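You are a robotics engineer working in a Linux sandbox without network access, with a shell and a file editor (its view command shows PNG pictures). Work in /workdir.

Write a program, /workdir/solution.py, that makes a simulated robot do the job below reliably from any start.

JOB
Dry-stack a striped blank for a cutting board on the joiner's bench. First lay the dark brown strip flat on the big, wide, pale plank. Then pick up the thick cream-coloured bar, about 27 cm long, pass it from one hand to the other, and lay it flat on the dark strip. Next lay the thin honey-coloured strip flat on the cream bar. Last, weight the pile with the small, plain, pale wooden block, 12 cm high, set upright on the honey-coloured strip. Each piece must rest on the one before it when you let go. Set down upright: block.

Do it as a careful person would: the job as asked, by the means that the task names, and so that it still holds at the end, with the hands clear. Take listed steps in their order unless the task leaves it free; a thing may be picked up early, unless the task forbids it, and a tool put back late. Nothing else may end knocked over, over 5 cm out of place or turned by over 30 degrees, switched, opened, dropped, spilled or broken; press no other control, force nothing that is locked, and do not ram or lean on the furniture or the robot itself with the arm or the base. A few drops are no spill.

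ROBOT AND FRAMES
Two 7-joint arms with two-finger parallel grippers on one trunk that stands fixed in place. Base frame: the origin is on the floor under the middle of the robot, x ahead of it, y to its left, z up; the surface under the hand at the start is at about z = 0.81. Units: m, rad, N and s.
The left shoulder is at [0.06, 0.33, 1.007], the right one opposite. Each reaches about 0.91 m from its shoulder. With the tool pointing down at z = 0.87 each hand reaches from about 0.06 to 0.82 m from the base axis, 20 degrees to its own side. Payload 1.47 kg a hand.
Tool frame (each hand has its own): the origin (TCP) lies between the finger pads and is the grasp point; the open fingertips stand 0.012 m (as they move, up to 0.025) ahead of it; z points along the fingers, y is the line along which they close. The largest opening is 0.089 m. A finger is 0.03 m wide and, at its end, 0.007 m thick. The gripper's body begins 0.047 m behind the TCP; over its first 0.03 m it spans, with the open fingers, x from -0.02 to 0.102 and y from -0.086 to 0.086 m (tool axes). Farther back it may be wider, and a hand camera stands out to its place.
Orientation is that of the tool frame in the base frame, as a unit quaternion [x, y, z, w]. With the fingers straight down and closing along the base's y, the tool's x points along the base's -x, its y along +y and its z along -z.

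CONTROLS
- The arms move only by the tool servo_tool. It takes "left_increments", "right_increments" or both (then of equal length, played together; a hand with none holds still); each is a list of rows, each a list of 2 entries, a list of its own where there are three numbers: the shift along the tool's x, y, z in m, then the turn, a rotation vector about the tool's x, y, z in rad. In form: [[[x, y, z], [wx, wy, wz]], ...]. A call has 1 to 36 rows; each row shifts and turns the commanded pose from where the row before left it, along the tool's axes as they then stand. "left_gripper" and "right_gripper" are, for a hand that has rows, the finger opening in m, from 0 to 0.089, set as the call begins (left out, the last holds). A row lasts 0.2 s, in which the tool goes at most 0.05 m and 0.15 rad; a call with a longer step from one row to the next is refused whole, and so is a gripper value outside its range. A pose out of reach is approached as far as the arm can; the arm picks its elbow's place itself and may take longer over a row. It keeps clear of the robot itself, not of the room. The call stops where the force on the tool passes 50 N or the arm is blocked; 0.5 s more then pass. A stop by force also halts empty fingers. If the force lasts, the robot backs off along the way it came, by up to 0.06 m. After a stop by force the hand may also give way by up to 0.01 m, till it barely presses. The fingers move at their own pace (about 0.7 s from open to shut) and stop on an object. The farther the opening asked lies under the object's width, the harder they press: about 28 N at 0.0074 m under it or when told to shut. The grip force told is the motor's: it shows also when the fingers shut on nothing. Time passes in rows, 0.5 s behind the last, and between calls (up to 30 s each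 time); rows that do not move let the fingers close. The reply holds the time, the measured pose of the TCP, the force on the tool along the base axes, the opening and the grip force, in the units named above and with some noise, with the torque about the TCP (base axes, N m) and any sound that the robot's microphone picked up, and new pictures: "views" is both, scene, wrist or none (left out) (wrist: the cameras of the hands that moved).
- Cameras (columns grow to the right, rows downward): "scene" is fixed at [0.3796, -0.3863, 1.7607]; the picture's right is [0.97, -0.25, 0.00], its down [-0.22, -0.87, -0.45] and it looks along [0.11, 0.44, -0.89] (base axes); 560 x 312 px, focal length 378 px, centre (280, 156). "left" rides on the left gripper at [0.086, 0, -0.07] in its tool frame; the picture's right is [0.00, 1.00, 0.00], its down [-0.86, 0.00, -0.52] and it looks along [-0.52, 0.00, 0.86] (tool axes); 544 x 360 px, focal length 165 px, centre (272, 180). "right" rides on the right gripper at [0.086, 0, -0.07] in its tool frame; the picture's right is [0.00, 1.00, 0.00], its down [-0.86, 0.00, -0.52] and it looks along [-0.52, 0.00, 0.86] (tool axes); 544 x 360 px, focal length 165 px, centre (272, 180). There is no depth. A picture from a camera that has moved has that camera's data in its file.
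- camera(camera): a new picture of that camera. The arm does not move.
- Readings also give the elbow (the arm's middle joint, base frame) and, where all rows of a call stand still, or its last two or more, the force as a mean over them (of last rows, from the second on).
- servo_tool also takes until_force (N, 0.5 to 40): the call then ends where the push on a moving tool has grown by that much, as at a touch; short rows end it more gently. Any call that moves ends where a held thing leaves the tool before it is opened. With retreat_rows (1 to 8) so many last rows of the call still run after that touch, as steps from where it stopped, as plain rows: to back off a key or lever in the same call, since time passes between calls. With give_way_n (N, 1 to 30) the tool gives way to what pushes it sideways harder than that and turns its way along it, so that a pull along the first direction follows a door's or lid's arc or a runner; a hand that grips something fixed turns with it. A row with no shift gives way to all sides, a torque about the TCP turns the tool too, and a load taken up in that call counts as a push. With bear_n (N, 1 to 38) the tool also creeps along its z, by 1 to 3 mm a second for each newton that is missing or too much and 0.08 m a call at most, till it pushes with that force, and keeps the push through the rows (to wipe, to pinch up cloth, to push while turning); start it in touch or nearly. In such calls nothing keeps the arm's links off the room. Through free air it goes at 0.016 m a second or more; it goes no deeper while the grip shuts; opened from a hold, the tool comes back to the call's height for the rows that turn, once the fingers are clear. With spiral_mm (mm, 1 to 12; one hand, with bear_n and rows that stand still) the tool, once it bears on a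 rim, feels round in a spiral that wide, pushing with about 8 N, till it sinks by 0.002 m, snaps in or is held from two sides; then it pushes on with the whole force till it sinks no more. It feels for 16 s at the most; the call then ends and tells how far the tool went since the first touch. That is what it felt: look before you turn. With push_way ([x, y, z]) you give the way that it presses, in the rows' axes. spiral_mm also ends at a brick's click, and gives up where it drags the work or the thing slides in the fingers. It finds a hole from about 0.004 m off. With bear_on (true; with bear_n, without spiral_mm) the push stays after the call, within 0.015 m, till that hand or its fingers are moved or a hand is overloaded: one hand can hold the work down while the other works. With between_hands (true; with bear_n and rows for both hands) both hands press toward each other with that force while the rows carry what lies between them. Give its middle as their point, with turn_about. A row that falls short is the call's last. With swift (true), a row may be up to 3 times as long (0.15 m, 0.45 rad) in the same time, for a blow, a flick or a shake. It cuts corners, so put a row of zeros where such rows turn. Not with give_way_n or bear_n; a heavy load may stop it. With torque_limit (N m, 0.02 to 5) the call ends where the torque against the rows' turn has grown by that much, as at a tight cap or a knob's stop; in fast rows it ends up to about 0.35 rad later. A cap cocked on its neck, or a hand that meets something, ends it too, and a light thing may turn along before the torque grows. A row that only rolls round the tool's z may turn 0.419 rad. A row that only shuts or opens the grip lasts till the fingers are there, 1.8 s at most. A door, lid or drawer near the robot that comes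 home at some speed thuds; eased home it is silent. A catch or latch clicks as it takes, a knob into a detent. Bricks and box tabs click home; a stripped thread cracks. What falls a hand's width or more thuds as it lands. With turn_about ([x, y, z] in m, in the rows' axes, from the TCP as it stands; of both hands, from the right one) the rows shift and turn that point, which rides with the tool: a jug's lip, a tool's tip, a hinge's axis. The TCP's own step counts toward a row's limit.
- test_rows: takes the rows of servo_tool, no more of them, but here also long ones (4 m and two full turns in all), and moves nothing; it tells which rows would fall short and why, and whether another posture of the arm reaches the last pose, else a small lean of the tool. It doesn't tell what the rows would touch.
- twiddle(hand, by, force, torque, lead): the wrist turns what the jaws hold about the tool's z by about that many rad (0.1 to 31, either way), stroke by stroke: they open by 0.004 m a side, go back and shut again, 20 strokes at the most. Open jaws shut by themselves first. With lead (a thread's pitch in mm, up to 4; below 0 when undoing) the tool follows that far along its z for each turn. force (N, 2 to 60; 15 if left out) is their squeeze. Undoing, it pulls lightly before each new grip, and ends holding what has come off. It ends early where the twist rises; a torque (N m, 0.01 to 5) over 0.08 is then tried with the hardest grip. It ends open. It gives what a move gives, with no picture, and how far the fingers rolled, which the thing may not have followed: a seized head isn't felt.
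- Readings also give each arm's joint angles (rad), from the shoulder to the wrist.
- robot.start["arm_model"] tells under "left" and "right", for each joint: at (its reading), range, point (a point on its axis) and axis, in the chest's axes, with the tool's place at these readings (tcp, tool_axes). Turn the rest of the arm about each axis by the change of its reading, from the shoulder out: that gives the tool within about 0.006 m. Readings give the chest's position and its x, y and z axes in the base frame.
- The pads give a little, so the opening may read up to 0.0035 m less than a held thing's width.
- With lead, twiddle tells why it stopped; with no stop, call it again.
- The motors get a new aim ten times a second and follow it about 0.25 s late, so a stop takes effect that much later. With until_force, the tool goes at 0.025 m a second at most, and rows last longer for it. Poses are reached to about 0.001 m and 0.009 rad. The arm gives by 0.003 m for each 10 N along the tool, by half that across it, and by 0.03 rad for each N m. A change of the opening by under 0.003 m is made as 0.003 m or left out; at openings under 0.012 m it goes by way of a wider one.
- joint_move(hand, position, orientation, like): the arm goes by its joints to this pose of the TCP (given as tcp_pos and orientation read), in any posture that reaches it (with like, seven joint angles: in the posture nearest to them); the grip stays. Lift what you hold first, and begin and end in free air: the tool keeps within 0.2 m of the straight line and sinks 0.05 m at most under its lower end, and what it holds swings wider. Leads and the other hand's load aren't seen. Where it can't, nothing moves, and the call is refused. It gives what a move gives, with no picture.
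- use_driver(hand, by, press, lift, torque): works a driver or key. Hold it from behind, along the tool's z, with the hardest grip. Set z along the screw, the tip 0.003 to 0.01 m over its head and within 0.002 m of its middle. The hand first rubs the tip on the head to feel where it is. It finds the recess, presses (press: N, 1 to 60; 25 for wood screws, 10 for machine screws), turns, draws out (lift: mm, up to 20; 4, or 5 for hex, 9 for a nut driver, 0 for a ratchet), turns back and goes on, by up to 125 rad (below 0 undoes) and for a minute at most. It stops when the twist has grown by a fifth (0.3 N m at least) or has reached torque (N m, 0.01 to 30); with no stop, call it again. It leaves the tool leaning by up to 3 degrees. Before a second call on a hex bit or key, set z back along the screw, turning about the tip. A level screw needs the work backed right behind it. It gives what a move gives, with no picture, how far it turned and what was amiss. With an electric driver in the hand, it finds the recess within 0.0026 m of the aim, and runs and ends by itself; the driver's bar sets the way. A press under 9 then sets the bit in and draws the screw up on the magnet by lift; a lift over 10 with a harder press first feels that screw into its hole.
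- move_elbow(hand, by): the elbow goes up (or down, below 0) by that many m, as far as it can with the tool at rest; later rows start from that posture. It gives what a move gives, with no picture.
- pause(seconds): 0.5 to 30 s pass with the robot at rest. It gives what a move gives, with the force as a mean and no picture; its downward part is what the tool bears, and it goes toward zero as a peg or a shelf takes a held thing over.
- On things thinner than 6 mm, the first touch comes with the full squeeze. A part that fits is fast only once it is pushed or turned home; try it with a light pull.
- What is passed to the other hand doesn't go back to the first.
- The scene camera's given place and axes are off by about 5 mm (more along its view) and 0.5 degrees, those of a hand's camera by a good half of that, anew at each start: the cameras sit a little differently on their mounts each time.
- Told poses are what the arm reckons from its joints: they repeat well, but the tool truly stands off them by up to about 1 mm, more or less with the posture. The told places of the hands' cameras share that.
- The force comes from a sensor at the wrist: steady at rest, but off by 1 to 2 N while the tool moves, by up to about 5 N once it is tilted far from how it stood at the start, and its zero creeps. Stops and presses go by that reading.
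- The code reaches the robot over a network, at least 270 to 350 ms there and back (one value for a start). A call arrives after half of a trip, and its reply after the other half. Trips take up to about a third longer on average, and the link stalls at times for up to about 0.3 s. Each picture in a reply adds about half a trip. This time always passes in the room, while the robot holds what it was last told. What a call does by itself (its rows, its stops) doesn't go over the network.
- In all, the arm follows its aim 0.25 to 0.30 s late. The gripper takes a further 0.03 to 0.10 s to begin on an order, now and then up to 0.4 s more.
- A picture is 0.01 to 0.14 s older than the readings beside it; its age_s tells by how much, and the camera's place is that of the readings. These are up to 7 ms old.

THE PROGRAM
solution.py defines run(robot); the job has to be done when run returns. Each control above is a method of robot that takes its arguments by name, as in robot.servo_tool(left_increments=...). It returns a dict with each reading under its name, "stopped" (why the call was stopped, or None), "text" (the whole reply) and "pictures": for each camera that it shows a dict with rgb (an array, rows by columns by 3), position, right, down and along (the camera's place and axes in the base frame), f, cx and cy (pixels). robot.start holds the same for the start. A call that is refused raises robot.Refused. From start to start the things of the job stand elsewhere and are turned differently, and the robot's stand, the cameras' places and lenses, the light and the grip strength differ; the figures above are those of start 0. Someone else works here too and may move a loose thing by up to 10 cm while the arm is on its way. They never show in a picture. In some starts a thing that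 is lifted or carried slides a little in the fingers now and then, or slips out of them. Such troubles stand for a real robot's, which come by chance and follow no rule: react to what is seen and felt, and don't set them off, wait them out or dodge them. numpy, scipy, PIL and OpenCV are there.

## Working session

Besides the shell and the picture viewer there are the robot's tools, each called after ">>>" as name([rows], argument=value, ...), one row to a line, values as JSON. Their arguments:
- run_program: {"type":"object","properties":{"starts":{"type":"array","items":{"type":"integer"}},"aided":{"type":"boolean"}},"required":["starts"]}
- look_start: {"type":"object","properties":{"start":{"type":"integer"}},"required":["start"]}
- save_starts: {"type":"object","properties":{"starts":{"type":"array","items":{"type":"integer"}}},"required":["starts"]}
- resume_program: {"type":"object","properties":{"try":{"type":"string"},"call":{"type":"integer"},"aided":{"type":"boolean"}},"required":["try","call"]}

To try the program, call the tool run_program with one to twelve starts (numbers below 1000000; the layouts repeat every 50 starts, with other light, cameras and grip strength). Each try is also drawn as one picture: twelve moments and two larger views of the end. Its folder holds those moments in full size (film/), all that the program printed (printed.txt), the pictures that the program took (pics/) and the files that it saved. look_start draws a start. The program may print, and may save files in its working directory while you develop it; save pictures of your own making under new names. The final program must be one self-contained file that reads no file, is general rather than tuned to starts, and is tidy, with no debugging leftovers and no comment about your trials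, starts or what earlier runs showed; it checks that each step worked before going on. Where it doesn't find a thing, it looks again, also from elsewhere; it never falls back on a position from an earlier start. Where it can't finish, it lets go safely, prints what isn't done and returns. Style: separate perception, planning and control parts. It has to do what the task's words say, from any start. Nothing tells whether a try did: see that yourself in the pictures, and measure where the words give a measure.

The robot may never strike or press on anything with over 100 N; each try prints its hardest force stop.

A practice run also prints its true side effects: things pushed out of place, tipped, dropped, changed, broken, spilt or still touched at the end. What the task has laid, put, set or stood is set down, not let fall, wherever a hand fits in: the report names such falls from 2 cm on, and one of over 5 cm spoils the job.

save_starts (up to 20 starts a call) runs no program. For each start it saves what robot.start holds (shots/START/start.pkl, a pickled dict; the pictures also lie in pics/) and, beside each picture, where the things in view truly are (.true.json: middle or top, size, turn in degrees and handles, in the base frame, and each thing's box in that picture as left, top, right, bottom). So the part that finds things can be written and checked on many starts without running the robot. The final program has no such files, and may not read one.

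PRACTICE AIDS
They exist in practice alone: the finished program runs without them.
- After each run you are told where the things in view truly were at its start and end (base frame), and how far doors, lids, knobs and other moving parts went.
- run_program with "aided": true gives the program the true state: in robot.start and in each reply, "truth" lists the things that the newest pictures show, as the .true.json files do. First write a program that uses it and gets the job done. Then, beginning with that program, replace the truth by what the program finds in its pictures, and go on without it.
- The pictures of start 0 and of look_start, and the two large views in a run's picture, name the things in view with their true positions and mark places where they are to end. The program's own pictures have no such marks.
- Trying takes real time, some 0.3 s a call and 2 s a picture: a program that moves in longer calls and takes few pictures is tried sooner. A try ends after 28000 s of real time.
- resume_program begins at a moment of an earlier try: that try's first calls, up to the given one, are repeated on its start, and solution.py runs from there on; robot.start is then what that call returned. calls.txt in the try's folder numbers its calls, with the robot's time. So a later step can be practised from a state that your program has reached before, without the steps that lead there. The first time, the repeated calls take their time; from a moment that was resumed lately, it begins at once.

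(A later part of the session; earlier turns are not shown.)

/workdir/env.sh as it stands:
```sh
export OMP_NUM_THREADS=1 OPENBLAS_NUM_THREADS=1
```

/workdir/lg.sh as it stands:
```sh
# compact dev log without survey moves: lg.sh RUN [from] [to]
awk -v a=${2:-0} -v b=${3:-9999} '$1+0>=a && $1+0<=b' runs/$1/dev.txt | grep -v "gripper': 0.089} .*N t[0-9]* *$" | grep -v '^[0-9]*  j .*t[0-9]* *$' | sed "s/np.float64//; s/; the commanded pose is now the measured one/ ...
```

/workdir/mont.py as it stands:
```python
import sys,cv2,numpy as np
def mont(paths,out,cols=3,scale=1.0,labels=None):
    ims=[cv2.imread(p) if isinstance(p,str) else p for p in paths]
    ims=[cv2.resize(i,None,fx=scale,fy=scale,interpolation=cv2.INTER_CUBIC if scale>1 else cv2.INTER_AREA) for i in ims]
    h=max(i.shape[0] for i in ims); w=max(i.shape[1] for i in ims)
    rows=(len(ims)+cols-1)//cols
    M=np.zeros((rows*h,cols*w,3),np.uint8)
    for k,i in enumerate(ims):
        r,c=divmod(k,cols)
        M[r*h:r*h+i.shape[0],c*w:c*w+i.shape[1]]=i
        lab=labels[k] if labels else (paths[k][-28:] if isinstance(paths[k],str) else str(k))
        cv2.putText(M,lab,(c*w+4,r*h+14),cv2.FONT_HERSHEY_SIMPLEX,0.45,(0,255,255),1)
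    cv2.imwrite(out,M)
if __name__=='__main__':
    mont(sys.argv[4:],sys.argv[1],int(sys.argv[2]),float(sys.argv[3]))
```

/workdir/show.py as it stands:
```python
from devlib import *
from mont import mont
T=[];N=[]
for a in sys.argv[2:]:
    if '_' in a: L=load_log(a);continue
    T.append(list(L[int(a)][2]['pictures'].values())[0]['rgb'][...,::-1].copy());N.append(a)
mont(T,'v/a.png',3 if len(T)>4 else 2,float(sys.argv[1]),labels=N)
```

>>> run_program(starts=[227,228,229,230,231,232,233,234,235,236,237,238], aided=true)

```text
start 227: the program ran to its end; ended at 509 s after 208 calls; force stops 0; side effects: none; picture: runs/020_start227/film.png
truly, at the start (base frame, m): walnut strip middle [0.339, -0.21, 0.817], turned 0.0 degrees; maple plank middle [0.319, 0.17, 0.82], turned -91.0 degrees; maple offcut middle [0.339, -0.31, 0.821], turned 0.0 degrees; oak strip middle [0.54, -0.08, 0.817], turned -99.0 degrees; beech block middle [0.471, 0.105, 0.87], turned -22.0 degrees; ear muffs middle [0.559, 0.27, 0.878], turned -75.0 degrees; long pine plank middle [0.72, 0.2, 1.202], turned -90.0 degrees; joiner mallet middle [0.383, -0.426, 0.875], turned -90.0 degrees; dowel jig middle [0.519, 0.465, 0.875], turned -85.0 degrees; wooden tool tote middle [0.79, 0.23, 0.895], turned -90.0 degrees; long padauk plank middle [0.68, 0.4, 1.235], turned -90.0 degrees; pliers middle [0.672, -0.302, 0.878], turned -82.0 degrees; bench holdfast middle [0.385, -0.5, 0.879], turned -90.0 degrees
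truly, at the end (base frame, m): walnut strip middle [0.322, 0.165, 0.837], turned -91.0 degrees; maple plank middle [0.319, 0.17, 0.82], turned -91.0 degrees; maple offcut middle [0.323, 0.164, 0.855], turned -91.0 degrees; oak strip middle [0.324, 0.166, 0.873], turned -91.0 degrees; beech block middle [0.325, 0.168, 0.94], turned -1.0 degrees; joiner mallet middle [0.383, -0.426, 0.875], turned -90.0 degrees; belt sander middle [0.427, 0.668, 0.912], turned -90.0 degrees; bench holdfast middle [0.385, -0.5, 0.879], turned -90.0 degrees; dowel jig middle [0.519, 0.465, 0.875], turned -85.0 degrees; aluminium track middle [0.6, 0.78, 1.175], turned -90.0 degrees; long padauk plank middle [0.68, 0.4, 1.235], turned -90.0 degrees; pliers middle [0.672, -0.302, 0.878], turned -82.0 degrees; screw carton middle [0.679, -0.32, 0.84], turned -94.0 degrees; ear muffs middle [0.559, 0.27, 0.878], turned -75.0 degrees; wood shaving middle [0.367, 0.88, 0.818], turned 155.0 degrees
Laying the dark strip.
Laying the cream bar.
Setback: the right hand missed the cream bar.
Laying the cream bar.
Laying the honey strip.
Laying the block.
The blank is stacked and weighted.

start 228: the program ran to its end; ended at 344 s after 143 calls; force stops 0; side effects: none; picture: runs/020_start228/film.png
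truly, at the start (base frame, m): walnut strip middle [0.397, -0.16, 0.817], turned 0.0 degrees; maple plank middle [0.377, 0.22, 0.82], turned -91.0 degrees; maple offcut middle [0.397, -0.26, 0.821], turned 0.0 degrees; oak strip middle [0.621, -0.018, 0.817], turned -6.0 degrees; beech block middle [0.718, 0.149, 0.87], turned 129.0 degrees; joiner mallet middle [0.441, -0.376, 0.875], turned -90.0 degrees; pliers middle [0.73, -0.252, 0.878], turned -82.0 degrees; bench holdfast middle [0.443, -0.45, 0.879], turned -90.0 degrees; screw carton middle [0.737, -0.27, 0.84], turned -94.0 degrees; ear muffs middle [0.617, 0.32, 0.878], turned -75.0 degrees; long pine plank middle [0.77, 0.25, 1.202], turned -90.0 degrees
truly, at the end (base frame, m): maple plank middle [0.377, 0.22, 0.82], turned -91.0 degrees; maple offcut middle [0.38, 0.181, 0.855], turned -90.0 degrees; oak strip middle [0.381, 0.183, 0.873], turned 89.0 degrees; beech block middle [0.382, 0.182, 0.94], turned -180.0 degrees; joiner mallet middle [0.441, -0.376, 0.875], turned -90.0 degrees; bench holdfast middle [0.443, -0.45, 0.879], turned -90.0 degrees; belt sander middle [0.477, 0.718, 0.912], turned -90.0 degrees; belt sander switch middle [0.42, 0.771, 0.894], turned to -0.0 degrees (shut 0.0, open 50.0); dowel jig middle [0.577, 0.515, 0.875], turned -85.0 degrees; belt sander rear roller middle [0.39, 0.761, 0.838], turned to 0.0 degrees (shut 0.0, open 360.0); wood shaving middle [0.416, 0.821, 0.82], turned 171.0 degrees; belt sander front roller middle [0.59, 0.761, 0.838], turned to 0.0 degrees (shut 0.0, open 360.0); aluminium track middle [0.65, 0.83, 1.175], turned -90.0 degrees; wood shaving middle [0.488, 0.821, 0.82], turned 46.0 degrees; long padauk plank middle [0.73, 0.45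, 1.235], turned -90.0 degrees; wood shaving middle [0.485, 0.859, 0.848], turned -70.0 degrees
truly, parts that move: belt sander switch turns from 0 (shut) to 50 (open) degrees: -0 at the start, -0 to -0 on the way, -0 at the end; belt sander rear roller turns from 0 (shut) to 360 (open) degrees: 0 at the start, 0 to 0 on the way, 0 at the end; belt sander front roller turns from 0 (shut) to 360 (open) degrees: 0 at the start, 0 to 0 on the way, 0 at the end
Laying the dark strip.
Laying the cream bar.
Laying the honey strip.
Laying the block.
The blank is stacked and weighted.

start 229: the program ran to its end; ended at 553 s after 224 calls; force stops 0; side effects: none; picture: runs/020_start229/film.png
truly, at the start (base frame, m): walnut strip middle [0.43, -0.16, 0.817], turned 0.0 degrees; maple plank middle [0.41, 0.22, 0.82], turned -91.0 degrees; maple offcut middle [0.43, -0.26, 0.821], turned 0.0 degrees; oak strip middle [0.681, -0.072, 0.817], turned 1.0 degrees; beech block middle [0.631, 0.141, 0.87], turned 134.0 degrees; joiner mallet middle [0.475, -0.376, 0.875], turned -90.0 degrees; ear muffs middle [0.65, 0.32, 0.878], turned -75.0 degrees; long pine plank middle [0.77, 0.2, 1.202], turned -90.0 degrees; bench holdfast middle [0.476, -0.45, 0.879], turned -90.0 degrees
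truly, at the end (base frame, m): walnut strip middle [0.409, 0.181, 0.837], turned 89.0 degrees; maple plank middle [0.41, 0.22, 0.82], turned -91.0 degrees; maple offcut middle [0.41, 0.181, 0.855], turned 89.0 degrees; oak strip middle [0.409, 0.179, 0.873], turned 89.0 degrees; beech block middle [0.41, 0.181, 0.94], turned 179.0 degrees; belt sander middle [0.477, 0.668, 0.912], turned -90.0 degrees; joiner mallet middle [0.475, -0.376, 0.875], turned -90.0 degrees; bench holdfast middle [0.476, -0.45, 0.879], turned -90.0 degrees; dowel jig middle [0.61, 0.515, 0.875], turned -85.0 degrees; aluminium track middle [0.65, 0.78, 1.175], turned -90.0 degrees; wood shaving middle [0.506, 0.789, 0.837], turned -40.0 degrees; wood shaving middle [0.416, 0.843, 0.819], turned -2.0 degrees; wood shaving middle [0.431, 0.862, 0.833], turned 153.0 degrees; long padauk plank middle [0.73, 0.4, 1.235], turned -90.0 degrees; wood shaving middle [0.417, 0.88, 0.818], turned 155.0 degrees; ear muffs middle [0.65, 0.32, 0.878], turned -75.0 degrees
Laying the dark strip.
Laying the cream bar.
Laying the honey strip.
Setback: the honey strip is no longer under the hand.
Laying the honey strip.
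Setback: the right hand was stopped: stopped in row 7 (right hand): the held thing left the tool; the commanded pose is now the measured one.
Laying the honey strip.
Laying the block.
The blank is stacked and weighted.

start 230: the program ran to its end; ended at 395 s after 150 calls; force stops 0; side effects: none; picture: runs/020_start230/film.png
truly, at the start (base frame, m): walnut strip middle [0.443, -0.21, 0.817], turned 0.0 degrees; maple plank middle [0.423, 0.17, 0.82], turned -91.0 degrees; maple offcut middle [0.443, -0.31, 0.821], turned 0.0 degrees; oak strip middle [0.653, -0.16, 0.817], turned -90.0 degrees; beech block middle [0.803, -0.077, 0.87], turned -89.0 degrees; joiner mallet middle [0.487, -0.426, 0.875], turned -90.0 degrees; bench holdfast middle [0.489, -0.5, 0.879], turned -90.0 degrees; long pine plank middle [0.72, 0.2, 1.202], turned -90.0 degrees; pliers middle [0.776, -0.302, 0.878], turned -82.0 degrees; long padauk plank middle [0.68, 0.4, 1.235], turned -90.0 degrees; ear muffs middle [0.663, 0.27, 0.878], turned -75.0 degrees; screw carton middle [0.783, -0.32, 0.84], turned -94.0 degrees
truly, at the end (base frame, m): walnut strip middle [0.423, 0.169, 0.837], turned 89.0 degrees; maple plank middle [0.423, 0.17, 0.82], turned -91.0 degrees; maple offcut middle [0.423, 0.168, 0.855], turned 90.0 degrees; oak strip middle [0.422, 0.168, 0.873], turned -90.0 degrees; belt sander middle [0.427, 0.668, 0.912], turned -90.0 degrees; joiner mallet middle [0.487, -0.426, 0.875], turned -90.0 degrees; bench holdfast middle [0.489, -0.5, 0.879], turned -90.0 degrees; aluminium track middle [0.6, 0.78, 1.175], turned -90.0 degrees; dowel jig middle [0.623, 0.465, 0.875], turned -85.0 degrees; long padauk plank middle [0.68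, 0.4, 1.235], turned -90.0 degrees; wood shaving middle [0.367, 0.88, 0.818], turned 155.0 degrees
Laying the dark strip.
Laying the cream bar.
Laying the honey strip.
Laying the block.
The blank is stacked and weighted.

start 231: the program ran to its end; ended at 391 s after 150 calls; force stops 0; side effects: none; picture: runs/020_start231/film.png
truly, at the start (base frame, m): walnut strip middle [0.513, -0.113, 0.817], turned -11.0 degrees; maple plank middle [0.492, 0.305, 0.82], turned -93.0 degrees; maple offcut middle [0.519, -0.26, 0.821], turned 0.0 degrees; oak strip middle [0.729, -0.11, 0.817], turned -90.0 degrees; beech block middle [0.757, 0.143, 0.87], turned 154.0 degrees; ear muffs middle [0.739, 0.32, 0.878], turned -75.0 degrees; long pine plank middle [0.82, 0.25, 1.202], turned -90.0 degrees; joiner mallet middle [0.563, -0.376, 0.875], turned -90.0 degrees; dowel jig middle [0.699, 0.515, 0.875], turned -85.0 degrees
truly, at the end (base frame, m): walnut strip middle [0.486, 0.186, 0.837], turned -93.0 degrees; maple plank middle [0.492, 0.305, 0.82], turned -93.0 degrees; maple offcut middle [0.488, 0.185, 0.855], turned 87.0 degrees; oak strip middle [0.488, 0.186, 0.873], turned -92.0 degrees; beech block middle [0.489, 0.186, 0.94], turned 178.0 degrees; belt sander middle [0.527, 0.718, 0.912], turned -90.0 degrees; bench holdfast middle [0.565, -0.45, 0.879], turned -90.0 degrees; joiner mallet middle [0.563, -0.376, 0.875], turned -90.0 degrees; dowel jig middle [0.699, 0.515, 0.875], turned -85.0 degrees; wood shaving middle [0.482, 0.875, 0.828], turned 141.0 degrees; aluminium track middle [0.7, 0.83, 1.175], turned -90.0 degrees
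Laying the dark strip.
Laying the cream bar.
Laying the honey strip.
Laying the block.
The blank is stacked and weighted.

start 232: the program ran to its end; ended at 529 s after 242 calls; force stops 0; side effects: none; picture: runs/020_start232/film.png
truly, at the start (base frame, m): walnut strip middle [0.4, -0.11, 0.817], turned 0.0 degrees; maple plank middle [0.38, 0.27, 0.82], turned -91.0 degrees; maple offcut middle [0.4, -0.21, 0.821], turned 0.0 degrees; oak strip middle [0.59, -0.108, 0.817], turned 90.0 degrees; beech block middle [0.685, 0.05, 0.87], turned 156.0 degrees; joiner mallet middle [0.444, -0.326, 0.875], turned -90.0 degrees; bench holdfast middle [0.446, -0.4, 0.879], turned -90.0 degrees; pliers middle [0.733, -0.202, 0.878], turned -82.0 degrees; long pine plank middle [0.77, 0.3, 1.202], turned -90.0 degrees
truly, at the end (base frame, m): walnut strip middle [0.379, 0.207, 0.837], turned -91.0 degrees; maple plank middle [0.38, 0.27, 0.82], turned -91.0 degrees; maple offcut middle [0.379, 0.21, 0.855], turned -91.0 degrees; oak strip middle [0.38, 0.209, 0.873], turned 89.0 degrees; beech block middle [0.38, 0.209, 0.94], turned 180.0 degrees; bench holdfast middle [0.446, -0.4, 0.879], turned -90.0 degrees; joiner mallet middle [0.444, -0.326, 0.875], turned -90.0 degrees; dowel jig middle [0.58, 0.565, 0.875], turned -85.0 degrees; belt sander middle [0.477, 0.768, 0.912], turned -90.0 degrees; long padauk plank middle [0.73, 0.5, 1.235], turned -90.0 degrees; ear muffs middle [0.62, 0.37, 0.878], turned -75.0 degrees; aluminium track middle [0.65, 0.88, 1.175], turned -90.0 degrees; wood shaving middle [0.452, 0.914, 0.848], turned -171.0 degrees
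Laying the dark strip.
Laying the cream bar.
Setback: the right hand fell short of its goal.
Laying the cream bar.
Laying the honey strip.
Setback: the honey strip is not seen to rest as it should.
Laying the honey strip.
Laying the block.
The blank is stacked and weighted.

start 233: the program ran to its end; ended at 711 s after 269 calls; force stops 0; side effects: none; picture: runs/020_start233/film.png
truly, at the start (base frame, m): walnut strip middle [0.439, -0.21, 0.817], turned 0.0 degrees; maple plank middle [0.444, 0.265, 0.82], turned 88.0 degrees; maple offcut middle [0.439, -0.31, 0.821], turned 0.0 degrees; oak strip middle [0.65, -0.208, 0.817], turned -87.0 degrees; beech block middle [0.673, 0.095, 0.87], turned -36.0 degrees; long pine plank middle [0.72, 0.2, 1.202], turned -90.0 degrees; ear muffs middle [0.659, 0.27, 0.878], turned -75.0 degrees; joiner mallet middle [0.484, -0.426, 0.875], turned -90.0 degrees; long padauk plank middle [0.68, 0.4, 1.235], turned -90.0 degrees
truly, at the end (base frame, m): walnut strip middle [0.442, 0.173, 0.837], turned 88.0 degrees; maple plank middle [0.444, 0.265, 0.82], turned 88.0 degrees; maple offcut middle [0.442, 0.176, 0.855], turned 88.0 degrees; oak strip middle [0.443, 0.179, 0.873], turned -92.0 degrees; beech block middle [0.444, 0.179, 0.94], turned -2.0 degrees; belt sander middle [0.427, 0.668, 0.912], turned -90.0 degrees; joiner mallet middle [0.484, -0.426, 0.875], turned -90.0 degrees; bench holdfast middle [0.485, -0.5, 0.879], turned -90.0 degrees; aluminium track middle [0.6, 0.78, 1.175], turned -90.0 degrees; wood shaving middle [0.419, 0.789, 0.839], turned 18.0 degrees; dowel jig middle [0.619, 0.465, 0.875], turned -85.0 degrees; long padauk plank middle [0.68, 0.4,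 1.235], turned -90.0 degrees; wood shaving middle [0.367, 0.88, 0.818], turned 155.0 degrees
Laying the dark strip.
Setback: the dark strip is no longer under the hand.
Laying the dark strip.
Laying the cream bar.
Setback: the right hand was stopped: stopped in row 8 (right hand): the held thing left the tool; the commanded pose is now the measured one.
Laying the cream bar.
Laying the honey strip.
Laying the block.
Setback: the left hand was stopped: stopped in row 8 (left hand): the held thing left the tool; the commanded pose is now the measured one.
Laying the block.
The blank is stacked and weighted.

start 234: the program ran to its end; ended at 499 s after 212 calls; force stops 0; side effects: none; picture: runs/020_start234/film.png
truly, at the start (base frame, m): walnut strip middle [0.43, -0.093, 0.817], turned 0.0 degrees; maple plank middle [0.41, 0.287, 0.82], turned -91.0 degrees; maple offcut middle [0.548, -0.215, 0.821], turned 0.0 degrees; oak strip middle [0.64, -0.043, 0.817], turned -90.0 degrees; beech block middle [0.689, 0.164, 0.87], turned 99.0 degrees; joiner mallet middle [0.475, -0.309, 0.875], turned -90.0 degrees; bench holdfast middle [0.476, -0.383, 0.879], turned -90.0 degrees; ear muffs middle [0.65, 0.387, 0.878], turned -75.0 degrees; long pine plank middle [0.77, 0.25, 1.202], turned -90.0 degrees
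truly, at the end (base frame, m): walnut strip middle [0.408, 0.18, 0.837], turned -91.0 degrees; maple plank middle [0.41, 0.287, 0.82], turned -91.0 degrees; maple offcut middle [0.41, 0.179, 0.855], turned 89.0 degrees; oak strip middle [0.41, 0.181, 0.873], turned -91.0 degrees; beech block middle [0.409, 0.181, 0.94], turned 179.0 degrees; bench holdfast middle [0.476, -0.383, 0.879], turned -90.0 degrees; belt sander middle [0.477, 0.718, 0.912], turned -90.0 degrees; joiner mallet middle [0.475, -0.309, 0.875], turned -90.0 degrees; dowel jig middle [0.61, 0.582, 0.875], turned -85.0 degrees; aluminium track middle [0.65, 0.83, 1.175], turned -90.0 degrees; long padauk plank middle [0.73, 0.45, 1.235], turned -90.0 degrees; wood shaving middle [0.485, 0.859, 0.848], turned -70.0 degrees; ear muffs middle [0.65, 0.387, 0.878], turned -75.0 degrees; wood shaving middle [0.416, 0.893, 0.819], turned -2.0 degrees
Laying the dark strip.
Laying the cream bar.
Setback: the cream bar is not seen to rest as it should.
Laying the cream bar.
Laying the honey strip.
Laying the block.
The blank is stacked and weighted.

start 235: the program ran to its end; ended at 373 s after 150 calls; force stops 0; side effects: none; picture: runs/020_start235/film.png
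truly, at the start (base frame, m): walnut strip middle [0.48, -0.143, 0.817], turned 0.0 degrees; maple plank middle [0.46, 0.237, 0.82], turned -91.0 degrees; maple offcut middle [0.48, -0.243, 0.821], turned 0.0 degrees; oak strip middle [0.69, -0.093, 0.817], turned -90.0 degrees; beech block middle [0.763, 0.12, 0.87], turned 170.0 degrees; joiner mallet middle [0.525, -0.359, 0.875], turned -90.0 degrees; bench holdfast middle [0.526, -0.433, 0.879], turned -90.0 degrees; pliers middle [0.813, -0.235, 0.878], turned -82.0 degrees
truly, at the end (base frame, m): walnut strip middle [0.461, 0.182, 0.837], turned -91.0 degrees; maple plank middle [0.46, 0.237, 0.82], turned -91.0 degrees; maple offcut middle [0.46, 0.181, 0.855], turned 89.0 degrees; oak strip middle [0.461, 0.183, 0.873], turned -91.0 degrees; belt sander middle [0.527, 0.668, 0.912], turned -90.0 degrees; bench holdfast middle [0.526, -0.433, 0.879], turned -90.0 degrees; joiner mallet middle [0.525, -0.359, 0.875], turned -90.0 degrees; wood shaving middle [0.484, 0.79, 0.839], turned 12.0 degrees; wood shaving middle [0.502, 0.814, 0.848], turned -171.0 degrees; dowel jig middle [0.66, 0.532, 0.875], turned -85.0 degrees; wood shaving middle [0.465, 0.807, 0.819], turned -117.0 degrees; wood shaving middle [0.481, 0.825, 0.828], turned 141.0 degrees; wood shaving middle [0.522, 0.839, 0.85], turned 66.0 degrees; aluminium track middle [0.7, 0.78, 1.175], turned -90.0 degrees; wood shaving middle [0.466, 0.843, 0.819], turned -2.0 degrees; wood shaving middle [0.504, 0.848, 0.833], turned 48.0 degrees
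Laying the dark strip.
Laying the cream bar.
Laying the honey strip.
Laying the block.
The blank is stacked and weighted.

start 236: the program ran to its end; ended at 335 s after 142 calls; force stops 0; side effects: none; picture: runs/020_start236/film.png
truly, at the start (base frame, m): walnut strip middle [0.466, -0.16, 0.817], turned 0.0 degrees; maple plank middle [0.416, 0.297, 0.82], turned -86.0 degrees; maple offcut middle [0.466, -0.26, 0.821], turned 0.0 degrees; oak strip middle [0.663, -0.185, 0.817], turned -82.0 degrees; beech block middle [0.7, 0.075, 0.87], turned -142.0 degrees; joiner mallet middle [0.51, -0.376, 0.875], turned -90.0 degrees; long pine plank middle [0.77, 0.25, 1.202], turned -90.0 degrees; bench holdfast middle [0.512, -0.45, 0.879], turned -90.0 degrees; ear muffs middle [0.686, 0.32, 0.878], turned -75.0 degrees
truly, at the end (base frame, m): walnut strip middle [0.425, 0.179, 0.837], turned 95.0 degrees; maple plank middle [0.416, 0.297, 0.82], turned -86.0 degrees; maple offcut middle [0.425, 0.18, 0.855], turned 95.0 degrees; oak strip middle [0.426, 0.18, 0.873], turned -85.0 degrees; beech block middle [0.427, 0.181, 0.94], turned -175.0 degrees; belt sander middle [0.477, 0.718, 0.912], turned -90.0 degrees; joiner mallet middle [0.51, -0.376, 0.875], turned -90.0 degrees; bench holdfast middle [0.512, -0.45, 0.879], turned -90.0 degrees; dowel jig middle [0.646, 0.515, 0.875], turned -85.0 degrees; aluminium track middle [0.65, 0.83, 1.175], turned -90.0 degrees; long padauk plank middle [0.73, 0.45, 1.235], turned -90.0 degrees; wood shaving middle [0.485, 0.859, 0.848], turned -70.0 degrees; wood shaving middle [0.507, 0.874, 0.839], turned -126.0 degrees; wood shaving middle [0.416, 0.892, 0.819], turned -2.0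 degrees
Laying the dark strip.
Laying the cream bar.
Laying the honey strip.
Laying the block.
The blank is stacked and weighted.

start 237: the program ran to its end; ended at 452 s after 190 calls; force stops 0; side effects: none; picture: runs/020_start237/film.png
truly, at the start (base frame, m): walnut strip middle [0.479, -0.11, 0.817], turned 0.0 degrees; maple plank middle [0.434, 0.286, 0.82], turned 90.0 degrees; maple offcut middle [0.396, -0.229, 0.821], turned -6.0 degrees; oak strip middle [0.689, -0.06, 0.817], turned -90.0 degrees; beech block middle [0.627, 0.17, 0.87], turned -18.0 degrees; joiner mallet middle [0.523, -0.326, 0.875], turned -90.0 degrees; bench holdfast middle [0.525, -0.4, 0.879], turned -90.0 degrees; ear muffs middle [0.699, 0.37, 0.878], turned -75.0 degrees; long pine plank middle [0.77, 0.3, 1.202], turned -90.0 degrees; pliers middle [0.812, -0.202, 0.878], turned -82.0 degrees
truly, at the end (base frame, m): walnut strip middle [0.434, 0.249, 0.837], turned -90.0 degrees; maple plank middle [0.434, 0.286, 0.82], turned 90.0 degrees; maple offcut middle [0.434, 0.249, 0.855], turned -90.0 degrees; oak strip middle [0.433, 0.252, 0.873], turned -90.0 degrees; beech block middle [0.434, 0.253, 0.94], turned 0.0 degrees; bench holdfast middle [0.525, -0.4, 0.879], turned -90.0 degrees; belt sander middle [0.477, 0.768, 0.912], turned -90.0 degrees; joiner mallet middle [0.523, -0.326, 0.875], turned -90.0 degrees; dowel jig middle [0.659, 0.565, 0.875], turned -85.0 degrees; long padauk plank middle [0.73, 0.5, 1.235], turned -90.0 degrees; aluminium track middle [0.65, 0.88, 1.175], turned -90.0 degrees; wood shaving middle [0.452, 0.914, 0.848], turned -171.0 degrees
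Laying the dark strip.
Laying the cream bar.
Laying the honey strip.
Setback: the left hand was stopped: stopped in row 8 (left hand): the held thing left the tool; the commanded pose is now the measured one.
Laying the honey strip.
Laying the block.
The blank is stacked and weighted.

start 238: the program ran to its end; ended at 468 s after 186 calls; force stops 0; side effects: none; picture: runs/020_start238/film.png
truly, at the start (base frame, m): walnut strip middle [0.515, -0.16, 0.817], turned 0.0 degrees; maple plank middle [0.505, 0.256, 0.82], turned -86.0 degrees; maple offcut middle [0.515, -0.26, 0.821], turned 0.0 degrees; oak strip middle [0.739, -0.226, 0.817], turned 92.0 degrees; beech block middle [0.84, -0.076, 0.87], turned -169.0 degrees; joiner mallet middle [0.559, -0.376, 0.875], turned -90.0 degrees
truly, at the end (base frame, m): walnut strip middle [0.509, 0.185, 0.837], turned 94.0 degrees; maple plank middle [0.505, 0.256, 0.82], turned -86.0 degrees; maple offcut middle [0.508, 0.184, 0.855], turned 94.0 degrees; oak strip middle [0.507, 0.185, 0.873], turned 94.0 degrees; beech block middle [0.506, 0.186, 0.94], turned -176.0 degrees; belt sander middle [0.527, 0.718, 0.912], turned -90.0 degrees; bench holdfast middle [0.561, -0.45, 0.879], turned -90.0 degrees; joiner mallet middle [0.559, -0.376, 0.875], turned -90.0 degrees; dowel jig middle [0.695, 0.515, 0.875], turned -85.0 degrees; wood shaving middle [0.482, 0.875, 0.828], turned 141.0 degrees; aluminium track middle [0.7, 0.83, 1.175], turned -90.0 degrees
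Laying the dark strip.
Laying the cream bar.
Laying the honey strip.
Laying the block.
The blank is stacked and weighted.
```

```bash
cd /workdir; n=$(grep "Setback" runs/020_start227/dev.txt | head -1 | cut -d' ' -f1); sh lg.sh 020_start227 $((n-22)) $((n+5)); echo; grep -n "##" runs/020_start232/dev.txt runs/020_start234/dev.txt | cut -c1-140
```

```text
56 . l 3 [ 0.282 -0.309 0.888] F [-0.6 0.2 0. ] op 0.0887 0N t162 
57 nudge cream bar moved 0.2 err(0.6 -0.0 0.0 | -0.1) e0.55 t0.51 s1.00 =0.44 [0.0s]
58 . l 3 [ 0.285 -0.31 0.883] F [ 0. 0.6 -0.4] op 0.0887 0N t164 
59 . l 15 {'until_force': 5.0} [ 0.305 -0.31 0.838] F [-0.4 0.1 -0.5] op 0.0887 0N t168 
60 . l 1 {g: 0.045} [ 0.305 -0.31 0.839] F [-0.6 0.4 -0.4] op 0.0600 28N t169 
61 . l 7 [ 0.305 -0.31 0.864] F [-0.3 0.4 -3. ] op 0.0600 28N t171 
62 check_grip left err(0.6 -0.1 -1.0 | -0.2) tilt 0.2/0 e0.56 t0.40 s0.80 =0.40 [0.3s]
62 plan_put 1.0 [4.9s]
63 . l 28 [0.393 0.132 0.991] F [ 0.2 0.3 -2.9] op 0.0600 28N t184 
64 . l 28 [0.403 0.2 0.904] F [ 0. -0.5 -2.5] op 0.0600 27N t190 
66 check_grip left err(1.4 0.7 0.1 | -0.1) tilt 2.2/3 e0.56 t0.52 s0.78 =0.45 [0.8s]
66 plan_pick cream bar right 20.4 w60+29 off-20 lean36 camU [1.7s]
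67 . r 30 [0.405 0.149 0.945] F [ 0.1 -0.6 0.2] op 0.0887 0N t201 
69 check_grip left err(0.9 0.7 -0.8 | -0.2) tilt 2.4/3 e0.51 t0.55 s0.82 =0.43 [0.8s]
71 . r 3 [0.403 0.153 0.943] F [ 0.1 -0.6 0.1] op 0.0887 0N t205 
73 check_grip left err(0.9 0.7 -1.0 | -0.3) tilt 2.4/3 e0.52 t0.48 s0.81 =0.40 [1.2s]
74 . r 3 [0.403 0.155 0.938] F [ 0.1 -0.5 0.3] op 0.0887 0N t209 
75 . r 15 {'until_force': 5.0} [0.403 0.185 0.899] F [-0.2 -0.3 0. ] op 0.0887 0N t213 
76 . r 1 {g: 0.045} [0.403 0.185 0.899] F [-0.6 -1.1 0.4] op 0.0876 28N t219 
78 . r 7 [0.405 0.148 0.945] F [ 0.2 -0.6 0.3] op 0.0887 0N t223 
78 ## Setback: the right hand missed the cream bar.
79 . l 22 {'until_force': 5.0} [0.403 0.2 0.863] F [ 0.3 0. -2.3] op 0.0600 28N t227 stopped in row 17 (left hand): TOUCH; the commanded pose now lies on the row's line, as far along as the 
81 . l 8 [0.403 0.224 0.917] F [-0.5 -0.3 -0.4] op 0.0884 0N t231 

runs/020_start232/dev.txt:19:28 ## Laying the dark strip.
runs/020_start232/dev.txt:46:52 ## Laying the cream bar.
runs/020_start232/dev.txt:55:58 ## Setback: the right hand fell short of its goal.
runs/020_start232/dev.txt:82:91 ## Laying the cream bar.
runs/020_start232/dev.txt:125:132 ## Laying the honey strip.
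runs/020_start232/dev.txt:154:156 ## Setback: the honey strip is not seen to rest as it should.
runs/020_start232/dev.txt:178:188 ## Laying the honey strip.
runs/020_start232/dev.txt:205:212 ## Laying the block.
runs/020_start232/dev.txt:238:242 ## The blank is stacked and weighted.
runs/020_start234/dev.txt:19:28 ## Laying the dark strip.
runs/020_start234/dev.txt:46:52 ## Laying the cream bar.
runs/020_start234/dev.txt:91:94 ## Setback: the cream bar is not seen to rest as it should.
runs/020_start234/dev.txt:116:126 ## Laying the cream bar.
runs/020_start234/dev.txt:142:150 ## Laying the honey strip.
runs/020_start234/dev.txt:177:182 ## Laying the block.
runs/020_start234/dev.txt:211:212 ## The blank is stacked and weighted.
```

```bash
cd /workdir && . ./env.sh; sh lg.sh 020_start227 52 55; sh lg.sh 020_start227 108 140; cat why.py | head -40; python3 show.py 1.0 020_start227 65 66 68 69 72 73
```

```text
52 relocate plank 3v moved 3.3 err(-0.3 0.5 0.0 | -0.3) e0.62 t0.73 s0.69 =0.62 [0.3s]
52 relocate dark strip 3v moved 3.8 err(0.4 1.6 0.0 | 0.1) e0.65 t0.90 s0.86 =0.65 [0.2s]
52 ## Laying the cream bar.
52 plan_pick cream bar right 3.8 w60+21 off+35 lean24 camU [6.4s]
52 plan_pick cream bar left 2.6 w60+29 off-35 lean24 camU [10.2s]
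53 . l 29 [ 0.282 -0.31 0.892] F [-0.5 0.5 -0.6] op 0.0887 0N t159 
54 relocate cream bar 1v moved 0.6 err(0.6 -0.2 0.0 | -0.1) e0.56 t0.67 s1.00 =0.54 [0.1s]
113 relocate plank 12v moved 3.2 err(2.7 -0.4 0.0 | -0.0) e0.61 t0.91 s0.63 =0.61 [0.9s]
113 relocate block 12v moved 0.2 err(1.9 0.2 0.0 | -0.1) e0.50 t0.88 s1.00 =0.50 [0.6s]
113 relocate honey strip 12v moved 0.1 err(1.4 -0.0 0.0 | -0.5) e0.51 t0.85 s1.00 =0.51 [0.7s]
113 relocate cream bar 12v moved 1.2 err(2.7 0.5 0.0 | -0.2) e0.51 t0.83 s1.00 =0.51 [0.6s]
113 relocate dark strip 12v moved 2.0 err(1.9 0.4 0.0 | -0.2) e0.53 t0.80 s1.00 =0.53 [0.7s]
113 ## Laying the cream bar.
113 plan_pick cream bar left 1.3 w60+29 off-35 lean24 camU [1.1s]
113 plan_pick cream bar right 1.3 None [0.7s]
114 . l 29 [0.406 0.249 0.968] F [-0.4 -0.1 -0.1] op 0.0884 0N t312 
115 relocate cream bar 1v moved 0.8 err(1.9 0.5 0.0 | -0.3) e0.48 t0.94 s1.00 =0.48 [0.1s]
117 . l 8 [0.405 0.223 0.907] F [-0.2 -0.1 -0.3] op 0.0884 0N t316 
118 nudge cream bar moved 0.4 err(1.7 0.8 0.0 | -0.2) e0.46 t0.90 s1.00 =0.46 [0.0s]
119 . l 3 [0.404 0.221 0.904] F [-0.6 0.1 0. ] op 0.0884 0N t318 
120 . l 15 {'until_force': 5.0} [0.404 0.201 0.858] F [-0.5 -0.1 -0.1] op 0.0884 0N t322 
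121 . l 1 {g: 0.045} [0.404 0.201 0.858] F [-0.9 -0.3 0. ] op 0.0600 28N t323 
122 . l 7 [0.404 0.201 0.884] F [ 0.1 0.1 -2.8] op 0.0600 28N t325 
123 check_grip left err(0.9 0.9 0.4 | -0.3) tilt 0.7/0 e0.56 t0.69 s0.80 =0.55 [0.4s]
123 plan_put 0.5 [0.2s]
124 . l 3 [0.404 0.199 0.903] F [-0.3 -0.1 -2.5] op 0.0600 28N t328 
126 check_grip left err(0.9 0.3 -0.6 | -0.3) tilt 0.4/0 e0.59 t0.72 s0.78 =0.59 [1.0s]
126 plan_pick cream bar right 7.1 w60+8 off+100 lean12 camT [1.5s]
127 . r 15 [0.403 0.039 1.02 ] F [ 0.7 -0.1 0.6] op 0.0887 0N t336 
129 check_grip left err(1.0 0.4 -0.7 | -0.3) tilt 0.3/0 e0.57 t0.70 s0.84 =0.57 [0.8s]
130 . r 1 {g: 0.068} [0.402 0.039 1.019] F [ 0.4 -0.4 0.2] op 0.0680 0N t339 
131 . r 8 [0.401 0.053 0.954] F [ 0.1 -0.1 0.3] op 0.0680 0N t341 
133 check_grip left err(0.9 0.3 -0.7 | -0.4) tilt 0.3/0 e0.56 t0.77 s0.84 =0.56 [1.0s]
134 . r 3 [0.401 0.053 0.95 ] F [ 0.3 -0.4 0.1] op 0.0680 0N t345 
135 . r 15 {'until_force': 5.0} [0.401 0.064 0.9 ] F [ 0.1 -0.2 0.4] op 0.0680 0N t348 
136 . r 1 {g: 0.045} [0.401 0.064 0.9 ] F [ 0.3 -0.4 0.4] op 0.0600 27N t350 
138 . l 13 [0.406 0.246 1.012] F [-0.6 -0.2 -0.2] op 0.0884 0N t355 
140 plan_put 1.3 [4.0s]
from sim import *
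from mont import mont
np.set_printoptions(precision=2,suppress=True,linewidth=200)
def clear(room,sp):
    p,r=sp[...,:3],sp[...,3];x,z=p[...,0],p[...,2]
    D={'bench':z-.81,'rack':np.hypot(np.maximum(room.rack-x,0),np.maximum(S.RACK_Z-z,0)),'clut':room.clutter.distance(p),'wall':room.wall-x}
    for b in room.boxes: D[b.piece.name[:5]]=b.distance(p)
    D['own']=(np.linalg.norm(p[...,None,:]-room.robot_spheres[:,:3],axis=-1)-room.robot_spheres[:,3]).min(-1)
    o=[]
    for k,d in D.items():
        d=d-r;lim=np.where(r<.006,.001,.008) if k not in('clut','wall') else .008
        if (d<lim).any(): i=np.unravel_index(np.argmin(np.where(d<lim,d,9)),d.shape);o.append('%s %.0f(s%d)'%(k,d[i]*1e3,i[-1]))
    return ' '.join(o)
oa=S.Rehearsal.along;REC=[]
def along(s,paths,room,bulk,margin):
    j0,c0=s.joints,s.costs.copy();oa(s,paths,room,bulk,margin)
    if REC is not None and WATCH:
        k=np.argmin(s.costs);q=j0[k][None];J=[]
        for P in paths[k,1:]: q,e=s.arm.follow(q,P[None]);J.append(q[0])
        J=np.array(J);sp=np.concatenate([S.placed_spheres(paths[k,1:],bulk[k][None]),s.arm.spheres(J)],1)
        REC.append(sp);print('     leg %.1f strain %.1f'%(s.costs[k]-c0[k],s.arm.strain(J).max()),clear(room,sp))
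WATCH=False
S.Rehearsal.along=along
def picture(j,sp):
    k=5;im=draw_map(j.clutter.heights,[],k)[::-1,::-1].copy();im//=2
    f=lambda p:np.int32((p-S.Clutter.CORNER)[...,[1,0]]/.01*k)
    for b in j.boxes.values(): cv2.polylines(im,[cv2.convexHull(f(b.corners))],True,(255,255,255),1)
    for s in sp if sp is not None else []:
        if s[2]-s[3]<.97: cv2.circle(im,tuple(f(s[:3]).tolist()),int(s[3]/.01*k),(0,255,0),1)
    return np.ascontiguousarray(im[::-1,::-1][:330,150:640])
if __name__=='__main__':
  T=[]
  for a in sys.argv[1:]:
    n=int(a[:-1]);piece={'o':S.OAK,'b':S.BLOCK}[a[-1]]
    f=Fake(n);j=f.job=Dry(f);j.tb=true_boxes(things_of(n).values());j.H=model_clutter(n);j.take_stock()
    for p in S.PILE[1:S.PILE.index(piece)]: j.boxes[p]=S.Box(p,j.spots(j.boxes[p])[0].target);j.laid.append(p)
    S.HOPELESS=60;box=j.boxes[piece];sp=None;bc=99
    for h in S.HANDS:
        WATCH=False;room=j.room(h);p=pp(j.rehearsal(h),h,room,room.without(piece),box,j.spots(box));print(a,h,'%.1f'%p.cost,p.grasp and describe(p.grasp,box)+' own %.1f'%p.grasp.cost)
        if p.grasp:
```

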